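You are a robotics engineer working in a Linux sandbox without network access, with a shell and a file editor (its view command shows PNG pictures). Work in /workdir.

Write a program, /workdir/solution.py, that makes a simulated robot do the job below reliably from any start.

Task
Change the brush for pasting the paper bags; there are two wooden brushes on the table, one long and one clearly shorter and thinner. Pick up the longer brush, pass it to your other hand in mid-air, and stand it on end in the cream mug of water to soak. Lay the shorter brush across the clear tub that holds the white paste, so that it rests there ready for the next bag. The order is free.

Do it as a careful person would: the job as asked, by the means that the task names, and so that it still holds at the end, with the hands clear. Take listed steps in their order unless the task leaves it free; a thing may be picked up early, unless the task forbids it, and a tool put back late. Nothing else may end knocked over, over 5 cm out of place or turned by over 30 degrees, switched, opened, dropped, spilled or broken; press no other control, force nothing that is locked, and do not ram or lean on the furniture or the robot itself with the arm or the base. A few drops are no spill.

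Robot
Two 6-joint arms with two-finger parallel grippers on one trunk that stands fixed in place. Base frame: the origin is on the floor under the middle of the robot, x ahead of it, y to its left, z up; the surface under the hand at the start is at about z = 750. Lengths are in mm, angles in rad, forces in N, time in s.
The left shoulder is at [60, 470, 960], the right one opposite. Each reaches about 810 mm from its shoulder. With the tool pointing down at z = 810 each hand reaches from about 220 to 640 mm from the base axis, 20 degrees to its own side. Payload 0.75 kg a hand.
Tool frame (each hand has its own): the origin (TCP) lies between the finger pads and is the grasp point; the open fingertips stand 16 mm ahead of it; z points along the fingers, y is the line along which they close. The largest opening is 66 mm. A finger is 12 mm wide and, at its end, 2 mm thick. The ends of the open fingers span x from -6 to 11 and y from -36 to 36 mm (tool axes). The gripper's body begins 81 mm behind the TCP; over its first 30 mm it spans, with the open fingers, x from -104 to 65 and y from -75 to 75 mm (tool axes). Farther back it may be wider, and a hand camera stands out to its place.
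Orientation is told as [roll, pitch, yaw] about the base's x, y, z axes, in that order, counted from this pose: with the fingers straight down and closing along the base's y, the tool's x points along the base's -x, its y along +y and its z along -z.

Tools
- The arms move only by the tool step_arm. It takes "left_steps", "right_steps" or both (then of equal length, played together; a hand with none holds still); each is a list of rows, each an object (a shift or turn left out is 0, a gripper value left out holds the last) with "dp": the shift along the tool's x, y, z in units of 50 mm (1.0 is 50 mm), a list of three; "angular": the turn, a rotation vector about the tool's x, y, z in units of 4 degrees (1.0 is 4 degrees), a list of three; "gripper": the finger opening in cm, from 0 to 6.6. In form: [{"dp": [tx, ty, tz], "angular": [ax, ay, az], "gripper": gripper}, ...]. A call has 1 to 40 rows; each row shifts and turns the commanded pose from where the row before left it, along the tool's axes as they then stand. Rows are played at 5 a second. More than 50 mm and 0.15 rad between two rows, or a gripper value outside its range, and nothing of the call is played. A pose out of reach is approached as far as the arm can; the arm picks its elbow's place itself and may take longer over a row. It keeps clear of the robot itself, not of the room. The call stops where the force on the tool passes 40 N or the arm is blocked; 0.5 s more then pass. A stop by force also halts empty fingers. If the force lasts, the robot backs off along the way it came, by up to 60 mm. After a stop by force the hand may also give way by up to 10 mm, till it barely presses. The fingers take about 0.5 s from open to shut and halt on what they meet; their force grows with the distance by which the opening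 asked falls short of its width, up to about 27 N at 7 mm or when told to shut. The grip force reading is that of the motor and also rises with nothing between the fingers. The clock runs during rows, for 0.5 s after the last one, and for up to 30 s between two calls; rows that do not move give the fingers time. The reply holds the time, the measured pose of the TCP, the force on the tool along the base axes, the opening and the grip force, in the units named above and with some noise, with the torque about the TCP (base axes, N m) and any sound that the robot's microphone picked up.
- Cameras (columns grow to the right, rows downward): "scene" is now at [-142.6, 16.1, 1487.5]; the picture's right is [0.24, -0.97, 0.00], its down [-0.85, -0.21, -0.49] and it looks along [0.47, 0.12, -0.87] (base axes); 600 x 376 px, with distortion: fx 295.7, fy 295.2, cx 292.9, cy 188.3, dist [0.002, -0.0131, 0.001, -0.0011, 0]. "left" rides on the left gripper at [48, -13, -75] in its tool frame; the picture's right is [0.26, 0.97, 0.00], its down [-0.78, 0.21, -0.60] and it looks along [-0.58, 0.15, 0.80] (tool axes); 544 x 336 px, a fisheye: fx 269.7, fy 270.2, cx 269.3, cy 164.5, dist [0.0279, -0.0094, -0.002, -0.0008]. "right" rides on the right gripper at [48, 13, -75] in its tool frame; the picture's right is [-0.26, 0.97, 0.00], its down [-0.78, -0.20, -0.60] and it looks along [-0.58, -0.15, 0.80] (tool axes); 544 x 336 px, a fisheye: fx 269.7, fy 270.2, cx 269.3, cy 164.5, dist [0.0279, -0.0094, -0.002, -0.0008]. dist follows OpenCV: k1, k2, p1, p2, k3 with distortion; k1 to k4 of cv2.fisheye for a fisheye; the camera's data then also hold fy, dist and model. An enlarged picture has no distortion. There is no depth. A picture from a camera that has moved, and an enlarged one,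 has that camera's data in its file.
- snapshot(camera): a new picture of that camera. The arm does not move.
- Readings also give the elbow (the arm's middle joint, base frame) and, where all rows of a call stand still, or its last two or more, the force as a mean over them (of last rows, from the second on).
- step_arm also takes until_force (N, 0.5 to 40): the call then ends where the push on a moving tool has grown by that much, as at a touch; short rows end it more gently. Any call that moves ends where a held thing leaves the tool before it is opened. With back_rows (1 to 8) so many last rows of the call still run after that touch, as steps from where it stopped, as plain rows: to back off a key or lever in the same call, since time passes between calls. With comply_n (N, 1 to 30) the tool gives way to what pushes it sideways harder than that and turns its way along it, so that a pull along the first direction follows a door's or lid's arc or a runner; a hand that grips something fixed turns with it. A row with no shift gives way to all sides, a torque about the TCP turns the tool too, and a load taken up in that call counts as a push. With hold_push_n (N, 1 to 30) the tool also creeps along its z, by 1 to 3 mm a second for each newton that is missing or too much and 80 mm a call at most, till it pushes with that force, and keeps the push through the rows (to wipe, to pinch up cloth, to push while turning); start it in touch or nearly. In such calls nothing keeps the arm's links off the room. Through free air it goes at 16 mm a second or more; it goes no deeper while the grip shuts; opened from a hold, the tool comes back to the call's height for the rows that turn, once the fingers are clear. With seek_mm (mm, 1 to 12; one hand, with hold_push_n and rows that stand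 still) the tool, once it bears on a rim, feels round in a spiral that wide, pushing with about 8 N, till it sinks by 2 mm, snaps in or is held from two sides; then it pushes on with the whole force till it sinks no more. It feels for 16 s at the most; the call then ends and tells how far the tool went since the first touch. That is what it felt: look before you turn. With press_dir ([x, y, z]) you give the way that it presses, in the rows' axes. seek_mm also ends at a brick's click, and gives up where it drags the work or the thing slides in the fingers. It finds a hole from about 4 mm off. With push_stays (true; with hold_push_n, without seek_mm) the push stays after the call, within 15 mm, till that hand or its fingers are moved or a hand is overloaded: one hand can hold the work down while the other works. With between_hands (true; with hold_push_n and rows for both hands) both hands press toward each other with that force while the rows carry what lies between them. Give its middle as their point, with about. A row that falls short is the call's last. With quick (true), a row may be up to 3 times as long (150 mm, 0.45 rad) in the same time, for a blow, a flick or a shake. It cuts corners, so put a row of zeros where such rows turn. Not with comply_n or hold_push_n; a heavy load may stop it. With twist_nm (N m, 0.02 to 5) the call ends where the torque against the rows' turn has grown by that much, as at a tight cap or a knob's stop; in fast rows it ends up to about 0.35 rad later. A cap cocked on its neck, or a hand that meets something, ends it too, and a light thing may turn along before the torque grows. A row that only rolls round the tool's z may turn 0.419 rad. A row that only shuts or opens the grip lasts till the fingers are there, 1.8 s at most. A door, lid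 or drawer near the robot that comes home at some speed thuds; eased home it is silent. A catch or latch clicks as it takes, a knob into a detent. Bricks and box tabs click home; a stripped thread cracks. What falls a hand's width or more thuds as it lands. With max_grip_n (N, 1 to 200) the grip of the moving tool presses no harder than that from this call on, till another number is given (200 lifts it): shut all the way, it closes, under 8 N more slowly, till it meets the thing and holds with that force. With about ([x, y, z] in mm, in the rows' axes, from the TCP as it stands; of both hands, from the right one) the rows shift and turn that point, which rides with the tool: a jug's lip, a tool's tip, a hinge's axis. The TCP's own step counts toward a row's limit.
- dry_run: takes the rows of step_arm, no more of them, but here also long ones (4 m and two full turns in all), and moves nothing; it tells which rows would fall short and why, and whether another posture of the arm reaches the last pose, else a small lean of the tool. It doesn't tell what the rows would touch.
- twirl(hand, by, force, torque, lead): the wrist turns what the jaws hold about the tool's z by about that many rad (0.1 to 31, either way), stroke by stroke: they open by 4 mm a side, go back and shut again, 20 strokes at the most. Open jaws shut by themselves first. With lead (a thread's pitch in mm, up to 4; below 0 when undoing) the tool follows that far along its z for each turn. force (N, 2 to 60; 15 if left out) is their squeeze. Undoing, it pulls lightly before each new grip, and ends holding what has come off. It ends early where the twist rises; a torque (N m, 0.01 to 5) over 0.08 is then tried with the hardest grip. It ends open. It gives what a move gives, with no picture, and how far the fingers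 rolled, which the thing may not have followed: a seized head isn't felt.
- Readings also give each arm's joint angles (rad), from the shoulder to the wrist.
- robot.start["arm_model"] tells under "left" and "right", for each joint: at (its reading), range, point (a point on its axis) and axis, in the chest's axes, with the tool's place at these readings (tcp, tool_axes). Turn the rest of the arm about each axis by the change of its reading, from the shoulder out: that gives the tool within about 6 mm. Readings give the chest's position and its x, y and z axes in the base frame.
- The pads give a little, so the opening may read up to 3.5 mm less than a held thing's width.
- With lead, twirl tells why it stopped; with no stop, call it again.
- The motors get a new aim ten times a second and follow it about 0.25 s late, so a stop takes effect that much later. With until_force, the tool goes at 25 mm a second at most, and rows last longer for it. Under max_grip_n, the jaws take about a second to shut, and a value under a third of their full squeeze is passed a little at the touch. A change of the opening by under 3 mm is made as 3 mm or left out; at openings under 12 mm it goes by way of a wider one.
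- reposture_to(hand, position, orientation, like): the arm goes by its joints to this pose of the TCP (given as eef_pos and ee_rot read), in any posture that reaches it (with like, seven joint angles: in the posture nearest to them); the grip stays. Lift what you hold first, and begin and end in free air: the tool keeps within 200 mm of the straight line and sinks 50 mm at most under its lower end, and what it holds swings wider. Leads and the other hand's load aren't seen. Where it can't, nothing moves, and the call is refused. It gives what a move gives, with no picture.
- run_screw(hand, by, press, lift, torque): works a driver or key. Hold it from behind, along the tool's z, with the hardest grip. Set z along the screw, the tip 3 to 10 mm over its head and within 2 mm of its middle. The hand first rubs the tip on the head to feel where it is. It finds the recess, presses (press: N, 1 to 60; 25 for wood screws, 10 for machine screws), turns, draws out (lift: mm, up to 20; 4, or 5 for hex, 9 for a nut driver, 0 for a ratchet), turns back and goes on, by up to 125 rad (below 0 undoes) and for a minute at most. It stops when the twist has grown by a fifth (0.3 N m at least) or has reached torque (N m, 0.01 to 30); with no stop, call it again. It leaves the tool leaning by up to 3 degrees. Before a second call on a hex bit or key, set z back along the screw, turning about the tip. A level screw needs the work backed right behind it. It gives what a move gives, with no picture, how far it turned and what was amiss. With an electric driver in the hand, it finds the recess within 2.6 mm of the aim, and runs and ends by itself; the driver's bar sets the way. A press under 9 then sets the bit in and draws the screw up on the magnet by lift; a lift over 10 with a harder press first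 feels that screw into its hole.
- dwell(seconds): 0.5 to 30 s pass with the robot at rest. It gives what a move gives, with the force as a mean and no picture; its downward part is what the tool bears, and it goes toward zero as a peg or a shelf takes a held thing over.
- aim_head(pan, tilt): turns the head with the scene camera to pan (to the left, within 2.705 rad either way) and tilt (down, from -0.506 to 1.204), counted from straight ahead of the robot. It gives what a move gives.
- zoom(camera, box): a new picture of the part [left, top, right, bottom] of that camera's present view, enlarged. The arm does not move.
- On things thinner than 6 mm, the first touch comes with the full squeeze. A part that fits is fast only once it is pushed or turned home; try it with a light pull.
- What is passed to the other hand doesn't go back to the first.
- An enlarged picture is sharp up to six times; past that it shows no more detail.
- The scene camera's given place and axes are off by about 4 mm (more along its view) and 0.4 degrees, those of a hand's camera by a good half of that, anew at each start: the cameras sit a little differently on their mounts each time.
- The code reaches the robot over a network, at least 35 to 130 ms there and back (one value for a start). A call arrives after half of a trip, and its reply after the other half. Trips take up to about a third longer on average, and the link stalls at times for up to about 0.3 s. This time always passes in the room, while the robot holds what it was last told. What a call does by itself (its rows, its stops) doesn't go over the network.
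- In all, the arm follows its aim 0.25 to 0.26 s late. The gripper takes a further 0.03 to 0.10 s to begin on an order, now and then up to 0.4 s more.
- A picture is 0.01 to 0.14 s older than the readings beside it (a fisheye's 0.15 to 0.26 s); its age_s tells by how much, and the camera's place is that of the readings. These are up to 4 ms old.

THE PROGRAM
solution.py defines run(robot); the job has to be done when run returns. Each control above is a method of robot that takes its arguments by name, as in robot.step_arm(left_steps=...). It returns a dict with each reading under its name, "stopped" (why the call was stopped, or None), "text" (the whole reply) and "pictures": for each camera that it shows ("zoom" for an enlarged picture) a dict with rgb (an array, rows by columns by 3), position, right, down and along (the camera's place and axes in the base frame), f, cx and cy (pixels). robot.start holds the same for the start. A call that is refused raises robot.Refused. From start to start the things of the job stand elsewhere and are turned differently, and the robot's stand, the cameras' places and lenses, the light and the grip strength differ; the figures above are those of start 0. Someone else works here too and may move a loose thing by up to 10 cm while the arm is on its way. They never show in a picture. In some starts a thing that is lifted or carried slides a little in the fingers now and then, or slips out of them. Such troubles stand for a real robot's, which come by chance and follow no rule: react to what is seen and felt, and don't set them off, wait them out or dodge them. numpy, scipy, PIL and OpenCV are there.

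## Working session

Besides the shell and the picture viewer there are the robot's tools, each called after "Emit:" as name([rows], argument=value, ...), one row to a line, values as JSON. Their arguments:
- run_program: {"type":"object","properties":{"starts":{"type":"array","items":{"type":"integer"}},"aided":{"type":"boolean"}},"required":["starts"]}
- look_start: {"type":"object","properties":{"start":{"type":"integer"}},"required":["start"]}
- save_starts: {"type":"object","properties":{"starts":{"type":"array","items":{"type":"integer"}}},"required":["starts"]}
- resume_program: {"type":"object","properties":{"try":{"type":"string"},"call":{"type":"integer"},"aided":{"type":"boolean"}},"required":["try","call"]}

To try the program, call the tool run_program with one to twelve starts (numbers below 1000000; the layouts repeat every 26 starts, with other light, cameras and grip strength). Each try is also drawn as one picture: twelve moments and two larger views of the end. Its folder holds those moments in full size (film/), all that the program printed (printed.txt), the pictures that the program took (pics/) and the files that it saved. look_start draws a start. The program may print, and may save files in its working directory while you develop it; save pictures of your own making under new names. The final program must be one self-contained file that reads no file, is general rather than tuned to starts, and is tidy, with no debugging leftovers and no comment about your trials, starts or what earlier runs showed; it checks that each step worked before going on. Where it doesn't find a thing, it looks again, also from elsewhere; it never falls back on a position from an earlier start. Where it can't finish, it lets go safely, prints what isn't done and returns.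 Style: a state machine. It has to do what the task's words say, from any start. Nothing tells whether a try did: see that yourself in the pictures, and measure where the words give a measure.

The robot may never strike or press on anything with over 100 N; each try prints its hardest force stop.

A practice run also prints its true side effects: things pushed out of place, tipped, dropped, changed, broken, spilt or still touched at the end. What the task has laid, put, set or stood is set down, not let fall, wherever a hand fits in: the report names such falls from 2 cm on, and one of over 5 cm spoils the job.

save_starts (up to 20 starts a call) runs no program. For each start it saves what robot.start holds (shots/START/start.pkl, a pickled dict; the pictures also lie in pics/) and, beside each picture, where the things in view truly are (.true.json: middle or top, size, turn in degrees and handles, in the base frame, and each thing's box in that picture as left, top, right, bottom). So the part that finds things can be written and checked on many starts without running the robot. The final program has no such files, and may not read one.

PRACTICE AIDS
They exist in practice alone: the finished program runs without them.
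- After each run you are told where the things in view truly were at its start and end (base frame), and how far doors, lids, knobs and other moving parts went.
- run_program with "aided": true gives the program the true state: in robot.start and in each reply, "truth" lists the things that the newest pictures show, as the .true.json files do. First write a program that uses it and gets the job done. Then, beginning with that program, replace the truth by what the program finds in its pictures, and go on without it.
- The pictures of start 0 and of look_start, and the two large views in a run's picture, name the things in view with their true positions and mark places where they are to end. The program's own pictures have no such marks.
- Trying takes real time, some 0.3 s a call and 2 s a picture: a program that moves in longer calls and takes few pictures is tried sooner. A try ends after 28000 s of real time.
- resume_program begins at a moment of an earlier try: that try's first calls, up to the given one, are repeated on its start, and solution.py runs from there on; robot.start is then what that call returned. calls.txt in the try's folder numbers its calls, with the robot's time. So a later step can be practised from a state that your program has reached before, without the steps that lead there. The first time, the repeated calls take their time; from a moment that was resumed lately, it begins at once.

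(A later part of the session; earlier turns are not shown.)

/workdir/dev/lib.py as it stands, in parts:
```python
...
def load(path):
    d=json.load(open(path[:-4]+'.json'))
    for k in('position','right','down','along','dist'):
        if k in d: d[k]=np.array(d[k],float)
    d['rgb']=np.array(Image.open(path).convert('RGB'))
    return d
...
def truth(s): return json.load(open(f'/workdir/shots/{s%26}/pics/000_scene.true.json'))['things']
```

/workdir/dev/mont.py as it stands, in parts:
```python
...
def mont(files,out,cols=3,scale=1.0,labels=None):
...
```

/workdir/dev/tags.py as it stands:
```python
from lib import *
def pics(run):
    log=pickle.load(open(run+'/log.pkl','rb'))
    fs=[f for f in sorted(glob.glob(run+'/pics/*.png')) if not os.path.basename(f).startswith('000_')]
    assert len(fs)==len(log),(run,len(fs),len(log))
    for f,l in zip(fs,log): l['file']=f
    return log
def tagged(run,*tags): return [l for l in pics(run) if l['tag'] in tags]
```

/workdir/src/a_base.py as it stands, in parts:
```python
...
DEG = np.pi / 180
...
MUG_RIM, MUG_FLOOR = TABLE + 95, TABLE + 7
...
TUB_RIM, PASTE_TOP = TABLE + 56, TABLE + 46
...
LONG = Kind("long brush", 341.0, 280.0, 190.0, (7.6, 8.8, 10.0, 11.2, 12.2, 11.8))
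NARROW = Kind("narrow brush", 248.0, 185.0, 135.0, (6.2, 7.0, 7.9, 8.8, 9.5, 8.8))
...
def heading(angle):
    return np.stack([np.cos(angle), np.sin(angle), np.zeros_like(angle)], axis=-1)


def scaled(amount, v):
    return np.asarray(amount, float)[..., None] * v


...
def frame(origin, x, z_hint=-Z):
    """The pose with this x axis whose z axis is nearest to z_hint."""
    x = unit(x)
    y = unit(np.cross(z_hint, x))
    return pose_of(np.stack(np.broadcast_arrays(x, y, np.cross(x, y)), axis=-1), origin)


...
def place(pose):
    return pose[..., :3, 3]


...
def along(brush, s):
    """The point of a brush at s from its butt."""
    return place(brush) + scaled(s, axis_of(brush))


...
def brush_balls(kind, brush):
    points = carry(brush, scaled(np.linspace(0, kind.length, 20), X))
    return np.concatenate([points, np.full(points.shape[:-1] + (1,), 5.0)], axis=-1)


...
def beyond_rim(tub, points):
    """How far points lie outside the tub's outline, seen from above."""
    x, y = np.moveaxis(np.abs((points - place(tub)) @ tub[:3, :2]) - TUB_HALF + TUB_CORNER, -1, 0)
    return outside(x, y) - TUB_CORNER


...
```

```bash
cd /workdir && python3 -c "
import sys; sys.path.insert(0,'dev')
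from tags import *
for r in ['007_start0','008_start3','008_start9','008_start12','008_start15','008_start19','008_start24']:
    print(r,[l['tag'] for l in pics('runs/'+r)])
fs=[]
for r in ['007_start0','008_start19','008_start24']:
    fs+=[l['file'] for l in tagged('runs/'+r,'tile')]
mont(fs,'dev/v.png',3,1.0)
"; cat runs/007_start0/pics/$(ls runs/007_start0/pics | grep json | sed -n 6p); ls runs/007_start0/pics | head -20
```

```text
007_start0 ['scene', 'tile', 'tile', 'tile', 'long', 'narrow', 'mug', 'long_hover', 'long_near', 'long_at', 'long_lifted', 'offer', 'take_hover', 'take_near', 'take_at', 'taken', 'over_mug', 'in_mug', 'stood', 'tub', 'narrow2', 'narrow_hover', 'narrow_near', 'narrow_at', 'narrow_lifted', 'over_tub', 'on_tub', 'laid']
008_start3 ['scene', 'tile', 'tile', 'tile', 'long', 'narrow', 'mug', 'long_hover', 'long_near', 'long_at', 'long_lifted', 'offer', 'take_hover', 'take_near', 'take_at', 'taken', 'over_mug', 'trouble']
008_start9 ['scene', 'tile', 'tile', 'tile', 'long', 'narrow', 'mug', 'long_hover', 'long_near', 'long_at', 'trouble']
008_start12 ['scene', 'tile', 'tile', 'tile', 'long', 'narrow', 'mug', 'long_hover', 'long_near', 'long_at', 'long_lifted', 'offer', 'take_hover', 'take_near', 'take_at', 'taken', 'over_mug', 'in_mug', 'stood', 'tub', 'narrow2', 'narrow_hover', 'narrow_near', 'narrow_at', 'narrow_lifted', 'over_tub', 'on_tub', 'laid']
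008_start15 ['scene', 'tile', 'tile', 'tile', 'long', 'narrow', 'mug', 'long_hover', 'long_near', 'long_at', 'long_lifted', 'offer', 'take_hover', 'take_near', 'take_at', 'taken', 'over_mug', 'in_mug', 'stood', 'tub', 'narrow2', 'narrow_hover', 'narrow_near', 'narrow_at', 'narrow_lifted', 'over_tub', 'on_tub', 'laid']
008_start19 ['scene', 'tile', 'tile', 'tile', 'long', 'narrow', 'mug', 'long_hover', 'long_near', 'long_at', 'long_lifted', 'offer', 'take_hover', 'take_near', 'take_at', 'trouble']
008_start24 ['scene', 'tile', 'tile', 'tile', 'long', 'narrow', 'mug', 'long_hover', 'long_near', 'long_at', 'long_lifted', 'offer', 'take_hover', 'take_near', 'take_at', 'taken', 'over_mug', 'in_mug', 'stood', 'tub', 'narrow2', 'narrow_hover', 'narrow_near', 'narrow_at', 'narrow_lifted', 'trouble']
{"position": [-133.5, 0.1, 1495.4], "right": [0.0009, -1.0, 0.0], "down": [-0.8126, -0.0007, -0.5828], "along": [0.5828, 0.0005, -0.8126], "f": 695.1, "cx": 300.4, "cy": 216.3, "age_s": 0.023}000_left.json
000_left.png
000_right.json
000_right.png
000_scene.json
000_scene.png
005_scene.json
005_scene.png
006_zoom.json
006_zoom.png
007_zoom.json
007_zoom.png
008_zoom.json
008_zoom.png
009_zoom.json
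009_zoom.png
010_zoom.json
010_zoom.png
011_zoom.json
011_zoom.png
```

View /workdir/dev/v.png

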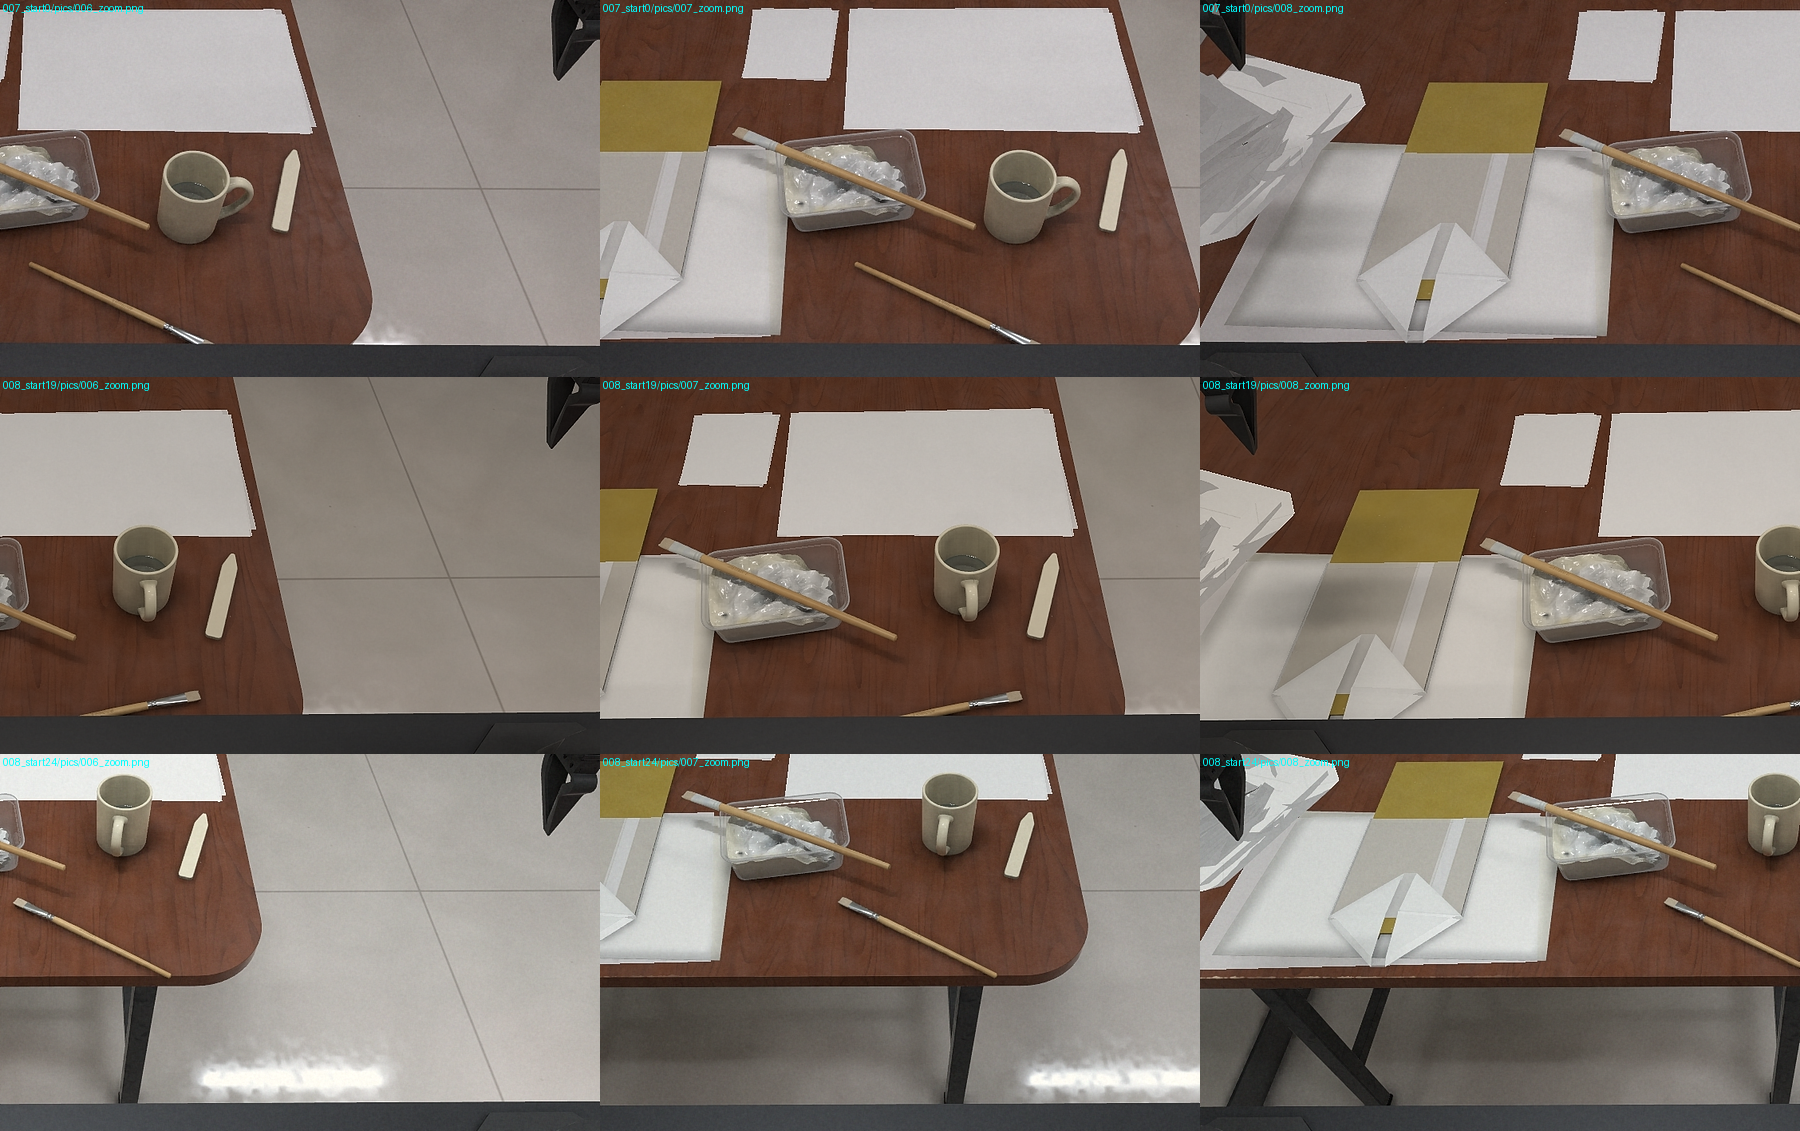

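```bash
cd /workdir && python3 -c "
import sys; sys.path.insert(0,'dev')
from tags import *
fs=[];lb=[]
for r in ['007_start0','008_start12','008_start24']:
    L=tagged('runs/'+r,'long_hover','long_near','long_lifted','take_hover','take_near','narrow_hover','narrow_near','narrow_lifted')
    fs+=[l['file'] for l in L]; lb+=[r[4:]+l['tag'] for l in L]
mont(fs,'dev/v.png',4,0.85,lb)
"
```

```text
(no output)
```

View /workdir/dev/v.png

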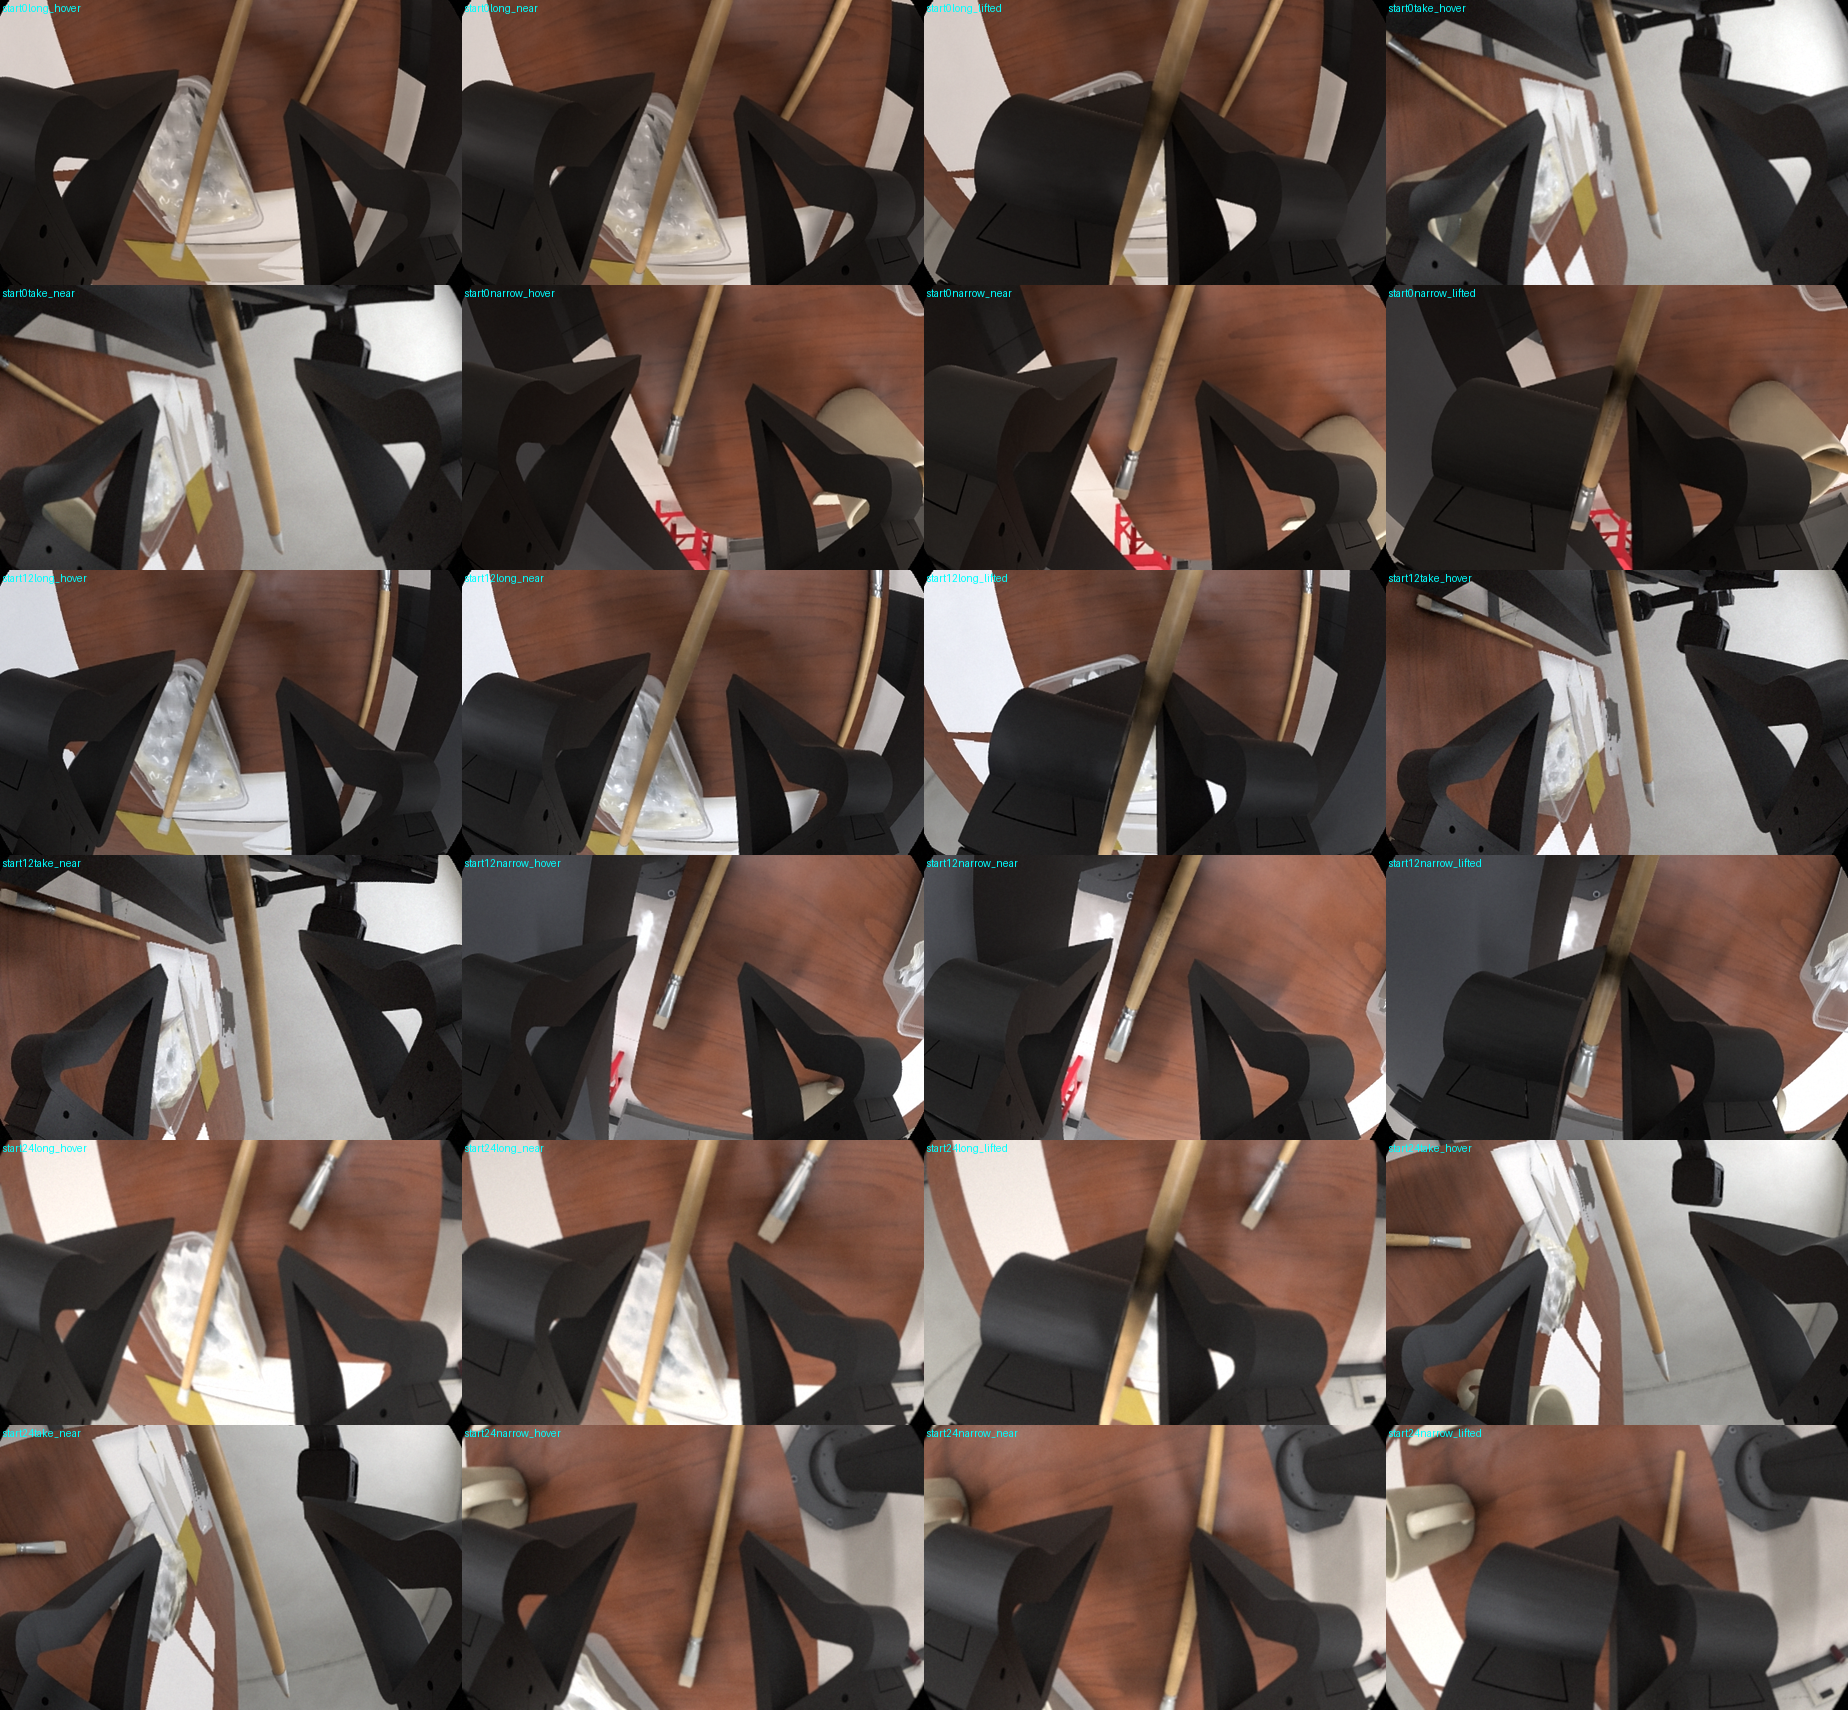

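```bash
cd /workdir && cat > dev/col.py <<'E'
from tags import *
np.set_printoptions(precision=2,suppress=True,linewidth=200)
def lc(rgb):
    l=np.log(rgb.astype(float)+6); return np.stack([l[...,0]-l[...,1],l[...,1]-l[...,2],l[...,1]],-1)
rows=[]
for s in range(26):
    for cam in('scene','left','right'):
        c=load(f'/workdir/shots/{s}/pics/000_{cam}.png'); L=lc(cv2.GaussianBlur(c['rgb'],(0,0),0.8)).reshape(-1,3)
        mx=c['rgb'].reshape(-1,3).max(1)
        n=(np.abs(L[:,0])<.2)&(np.abs(L[:,1])<.2)&(mx>90)&(mx<245)
        w=np.median(L[n,:2],0) if n.sum()>100 else np.array([9,9])
        t=(L[:,0]>.35)&(L[:,0]<1)&(L[:,1]>0.05)&(L[:,1]<.6)&(mx>50)
        tt=np.median(L[t,:2],0) if t.sum()>100 else np.array([9,9])
        rows.append(np.r_[w,tt,tt-w,n.mean(),t.mean()])
rows=np.array(rows).reshape(26,3,-1)
for k in range(3):
    r=rows[:,k]; r=r[(r[:,0]<5)&(r[:,2]<5)]
    print(k,len(r),'min',r.min(0),'\n   max',r.max(0),'\n   std',r.std(0))
# chroma histograms for a few pictures
ims=[];lb=[]
for r in ['007_start0','008_start12','008_start24','008_start19','008_start3']:
    for l in tagged('/workdir/runs/'+r,'long','long_hover','take_hover','mug'):
        c=load(l['file']); L=lc(cv2.GaussianBlur(c['rgb'],(0,0),0.8)).reshape(-1,3); px=c['rgb'].reshape(-1,3)
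        im=np.zeros((300,300,3),np.uint8)
        k=px.max(1)>50
        x=((L[k,0]+.2)*250).astype(int).clip(0,299); y=((L[k,1]+.15)*230).astype(int).clip(0,299)
        H=np.zeros((300,300));np.add.at(H,(y,x),1)
        im[...]=(np.log1p(H)/np.log(200)*255).clip(0,255)[...,None]
        for v in np.arange(0,1.01,.2):
            im[:,min(299,int((v+.2)*250)),2]=160; im[int((v+.15)*230),:,2]=160
        ims.append(im);lb.append(r[4:]+l['tag'])
mont(ims,'/workdir/dev/v.png',4,1,lb)
E
cd dev && python3 col.py
```

```text
0 25 min [-0.04 -0.02  0.38  0.2   0.39  0.21  0.28  0.06] 
   max [0.09 0.09 0.49 0.33 0.42 0.24 0.6  0.11] 
   std [0.03 0.03 0.02 0.03 0.01 0.01 0.08 0.01]
1 26 min [-0.05  0.    0.37  0.21  0.39  0.19  0.12  0.04] 
   max [0.12 0.1  0.54 0.33 0.42 0.25 0.63 0.26] 
   std [0.03 0.02 0.04 0.03 0.01 0.02 0.1  0.05]
2 25 min [-0.04 -0.02  0.36  0.18  0.36  0.18  0.17  0.05] 
   max [0.13 0.1  0.51 0.31 0.41 0.23 0.44 0.26] 
   std [0.04 0.04 0.04 0.04 0.01 0.01 0.06 0.05]
```

View /workdir/dev/v.png

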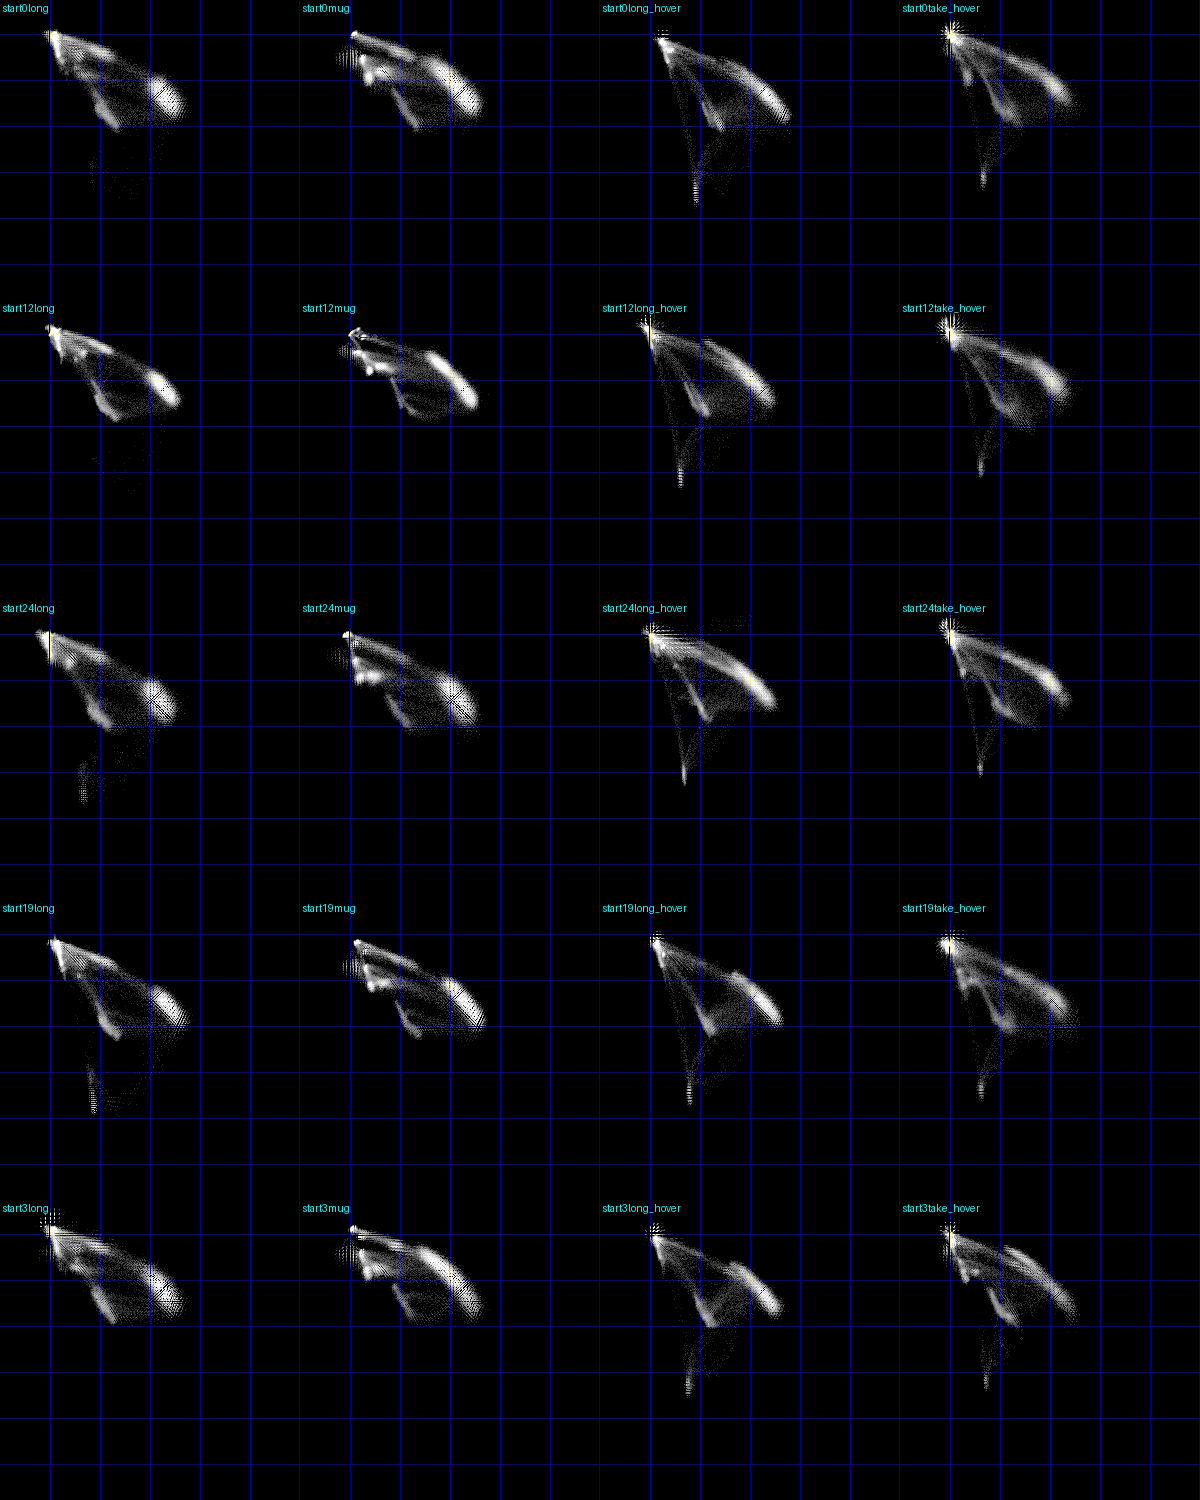

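```bash
cd /workdir && cat > src/b_view.py <<'E'

# ---------------------------------------------------------------- pictures

def tints(rgb):
    """How red and how yellow colours are, whatever their brightness."""
    logs = np.log(rgb + 6.0)
    return logs[..., 0] - logs[..., 1], logs[..., 1] - logs[..., 2]


def colour_cast(rgb):
    """The factors by which a camera tints white and grey things."""
    red, yellow = tints(rgb)
    neutral = (np.abs(red) < 0.2) & (np.abs(yellow) < 0.2) & (rgb[..., 1] > 90) & (rgb.max(-1) < 245)
    if neutral.mean() < 0.02:
        return np.ones(3)
    return np.exp([np.median(red[neutral]), 0, -np.median(yellow[neutral])])


def within(value, low, high, soft):
    return np.clip(np.minimum(value - low, high - value) / soft + 0.5, 0, 1)


def looks_like(rgb, hues, strengths):
    red, yellow = tints(rgb)
    return (within(np.arctan2(yellow, red) / DEG, *hues, 6) * within(np.hypot(red, yellow), *strengths, 0.04)
            * within(rgb[..., 0], 35, np.inf, 15))


def wooden(rgb):
    return looks_like(rgb, (47, 69), (0.25, 0.56))


def creamy(rgb):
    return looks_like(rgb, (44, 95), (0.10, 0.30))


class View:
    """A picture with the camera that took it."""

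    def __init__(self, picture, cast):
        self.rgb = cv2.GaussianBlur((picture["rgb"] / cast).astype(np.float32), (0, 0), 0.6)
        self.eye = np.asarray(picture["position"], float)
        self.axes = np.array([picture["right"], picture["down"], picture["along"]], float)
        self.focal = np.array([picture["f"], picture.get("fy", picture["f"])])
        self.centre = np.array([picture["cx"], picture["cy"]])
        self.fisheye = picture["dist"] if picture.get("model") == "fisheye" else None

    def pixels(self, points):
        local = (points - self.eye) @ self.axes.T
        off_axis, depth = np.linalg.norm(local[..., :2], axis=-1) + 1e-9, local[..., 2]
        if self.fisheye is None:
            scale = 1 / np.maximum(depth, 1e-3)
        else:
            angle = np.minimum(np.arctan2(off_axis, depth), 1.4)
            scale = angle * np.polyval([*self.fisheye[::-1], 1], angle ** 2) / off_axis
        return scaled(scale, local[..., :2]) * self.focal + self.centre

    def colours(self, points):
        """What the picture shows at these points; black where they are outside it."""
        pixels = self.pixels(points).astype(np.float32).reshape(-1, points.shape[-2], 2)
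        parts = [cv2.remap(self.rgb, pixels[i:i + 30000], None, cv2.INTER_LINEAR)
                 for i in range(0, len(pixels), 30000)]
        return np.concatenate(parts).reshape(points.shape)

    def at_height(self, rays, z):
        return self.eye + scaled((z - self.eye[2]) / rays[..., 2], rays)


def stitched(pictures):
    """One picture from enlarged parts of the same view."""
    focal = max(part["f"] for part in pictures)
    corners = np.array([(np.array([(0, 0), part["rgb"].shape[1::-1]]) - [part["cx"], part["cy"]]) * focal / part["f"]
                        for part in pictures])
    centre = -corners.min((0, 1))
    width, height = (corners.max((0, 1)) + centre).astype(int)
    rgb = np.zeros((height, width, 3), np.uint8)
    for part, (origin, _) in zip(pictures, corners + centre):
        scale = focal / part["f"]
        cv2.warpAffine(np.ascontiguousarray(part["rgb"]), np.array([[scale, 0, origin[0]], [0, scale, origin[1]]]),
                       (width, height), rgb, cv2.INTER_LINEAR, cv2.BORDER_TRANSPARENT)
    return dict(pictures[0], rgb=rgb, f=focal, cx=centre[0], cy=centre[1])


def level_grid(middle, reach, step):
    """Points round middle at its height, with x along the first index and y along the second."""
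    offsets = [np.arange(-half, half + step / 2, step) for half in np.broadcast_to(reach, 2)]
    return middle + np.stack(np.meshgrid(*offsets, [0.0], indexing="ij"), axis=-1)[:, :, 0]
E
cat > dev/env.py <<'E'
from tags import *
import time
np.set_printoptions(precision=1,suppress=True,linewidth=200)
for f in ('a_base','b_view','b_find','c_plan'):
    if os.path.exists(f'/workdir/src/{f}.py'): exec(compile(open(f'/workdir/src/{f}.py').read(),f,'exec'))
OLD=['/workdir/runs/'+r for r in ['007_start0','008_start3','008_start9','008_start12','008_start15','008_start19','008_start24']]
def cast(run,cam): return colour_cast(load(f'{run}/pics/000_{cam}.png')['rgb'])
def view_of(run,l): return View(load(l['file']),cast(run,l.get('hand','scene')))
def survey_of(run): return View(stitched([load(l['file']) for l in tagged(run,'tile')]),cast(run,'scene'))
def true_of(things):
    T={t['name']:t for t in things}; o={}
    for n,k,key in(('paste brush',LONG,'long'),('narrow brush',NARROW,'narrow')):
        if n in T:
            u=heading(np.array(T[n]['yaw']*DEG)); o[key]=frame(np.array(T[n]['centre'])-u*k.length/2,u)
    if 'mug' in T:
        u=heading(np.array(T['mug']['yaw']*DEG)); c=np.array(T['mug']['centre'])-19*u; c[2]=MUG_RIM; o['mug']=frame(c,u,Z)
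    if 'paste tub' in T:
        t=np.array(T['paste tub']['centre']); t[2]=TUB_RIM; o['tub']=frame(t,heading(np.array(T['paste tub']['yaw']*DEG)),Z)
    return o
def u8(a): return np.clip(a,0,255).astype(np.uint8)
def poly(im,v,P,col=(0,255,0)):
    p=v.pixels(np.array(P))
    if np.abs(p).max()<1e4: cv2.polylines(im,[np.int32(p*16)],False,col,1,cv2.LINE_AA,4)
E
cat > dev/t1.py <<'E'
from env import *
ims=[]
for r in OLD[:6]:
    v=survey_of(r); T=true_of(tagged(r,'scene')[0]['truth'])
    g=level_grid(place(T['tub']),130,1.0); c=v.colours(g)[::-1,::-1]; ims.append(u8(c))
    g=level_grid(place(T['mug']),130,1.0); c=v.colours(g)[::-1,::-1]; ims.append(u8(c))
    ims.append(u8(np.stack([wooden(c),creamy(c),0*c[...,0]],-1)*255))
for r in OLD:
    for l in tagged(r,'tub','over_tub'):
        T=true_of(tagged(r,'scene')[0]['truth'])
        ims.append(u8(view_of(r,l).colours(level_grid(place(T['tub']),130,1.0))[::-1,::-1]))
mont(ims[:24],'/workdir/dev/v.png',6,1.1)
for s in range(26):
    T=true_of(truth(s)); n=T.get('narrow')
    if n is None: print(s,'no narrow'); continue
    b=brush_balls(NARROW,n)[:,:3]
    print(s,'mug',place(T['mug'])[:2],'tub',place(T['tub'])[:2],'narrow x',round(b[0,0]),round(along(n,185)[0]),'y',round(b[10,1]),'to mug',round(np.linalg.norm(b[:,:2]-place(T['mug'])[:2],axis=1).min()),'to tub',round(beyond_rim(T['tub'],b).min()),'butt-mug',round(np.linalg.norm((place(T['long'])-place(T['mug']))[:2])))
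E
cd dev && python3 t1.py
```

```text
0 mug [ 390.7 -147. ] tub [429.  63.] narrow x 322 235 y -63 to mug 154 to tub 47 butt-mug 77
1 mug [ 409.5 -172.6] tub [379.  64.] narrow x 274 245 y -25 to mug 136 to tub 77 butt-mug 146
2 mug [407.5 -78.5] tub [429. 163.] narrow x 291 219 y 39 to mug 200 to tub 76 butt-mug 112
3 mug [425.4 171.4] tub [282. 349.] narrow x 331 194 y 187 to mug 118 to tub 86 butt-mug 106
4 mug [ 390.4 -132.9] tub [379. 114.] narrow x 252 249 y -104 to mug 140 to tub 86 butt-mug 137
5 mug [ 478.7 -107.2] tub [479. 114.] narrow x 334 265 y -83 to mug 188 to tub 95 butt-mug 112
6 mug [440. -29.] tub [429. 163.] narrow x 208 253 y 84 to mug 172 to tub 137 butt-mug 108
7 mug [ 505.6 -231. ] tub [479.  14.] narrow x 264 348 y -32 to mug 160 to tub 80 butt-mug 148
8 mug [ 369.  -186.7] tub [429.  64.] narrow x 250 234 y -119 to mug 136 to tub 125 butt-mug 101
9 mug [ 271.4 -346.6] tub [ 419. -188.] narrow x 177 296 y -176 to mug 118 to tub 67 butt-mug 116
10 mug [ 456.3 -139. ] tub [479. 114.] narrow x 357 324 y -17 to mug 142 to tub 61 butt-mug 119
11 mug [ 482. -101.] tub [429. 164.] narrow x 256 223 y 82 to mug 233 to tub 146 butt-mug 181
12 mug [ 447. -203.] tub [429.  64.] narrow x 225 219 y -27 to mug 238 to tub 135 butt-mug 156
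13 mug [520.1 -56.6] tub [529. 164.] narrow x 399 336 y 117 to mug 131 to tub 107 butt-mug 105
14 mug [390.2 -57. ] tub [429. 163.] narrow x 252 239 y 71 to mug 156 to tub 109 butt-mug 84
15 mug [ 527.  -247.3] tub [479.  13.] narrow x 365 378 y -146 to mug 145 to tub 57 butt-mug 174
16 mug [ 481.2 -190.6] tub [429.  63.] narrow x 222 279 y -78 to mug 243 to tub 74 butt-mug 174
17 mug [555.7 -73.8] tub [529. 163.] narrow x 405 363 y 60 to mug 206 to tub 59 butt-mug 143
18 mug [ 518.4 -107.2] tub [479. 113.] narrow x 451 277 y -89 to mug 73 to tub 140 butt-mug 145
19 mug [398. -79.] tub [379. 164.] narrow x 190 229 y -26 to mug 166 to tub 134 butt-mug 140
20 mug [374.7 -68.2] tub [429. 163.] narrow x 281 233 y 47 to mug 94 to tub 138 butt-mug 86
21 mug [494.  -85.7] tub [429. 163.] narrow x 283 223 y 87 to mug 216 to tub 131 butt-mug 182
22 mug [ 436.  -158.2] tub [429.  64.] narrow x 256 285 y -50 to mug 142 to tub 109 butt-mug 118
23 mug [ 401.7 -191.2] tub [429.  64.] narrow x 245 281 y -103 to mug 112 to tub 125 butt-mug 119
24 mug [657.7 -77.6] tub [629. 163.] narrow x 397 495 y -19 to mug 193 to tub 52 butt-mug 147
25 mug [442.8 -61.4] tub [429. 164.] narrow x 248 251 y 34 to mug 191 to tub 119 butt-mug 126
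```

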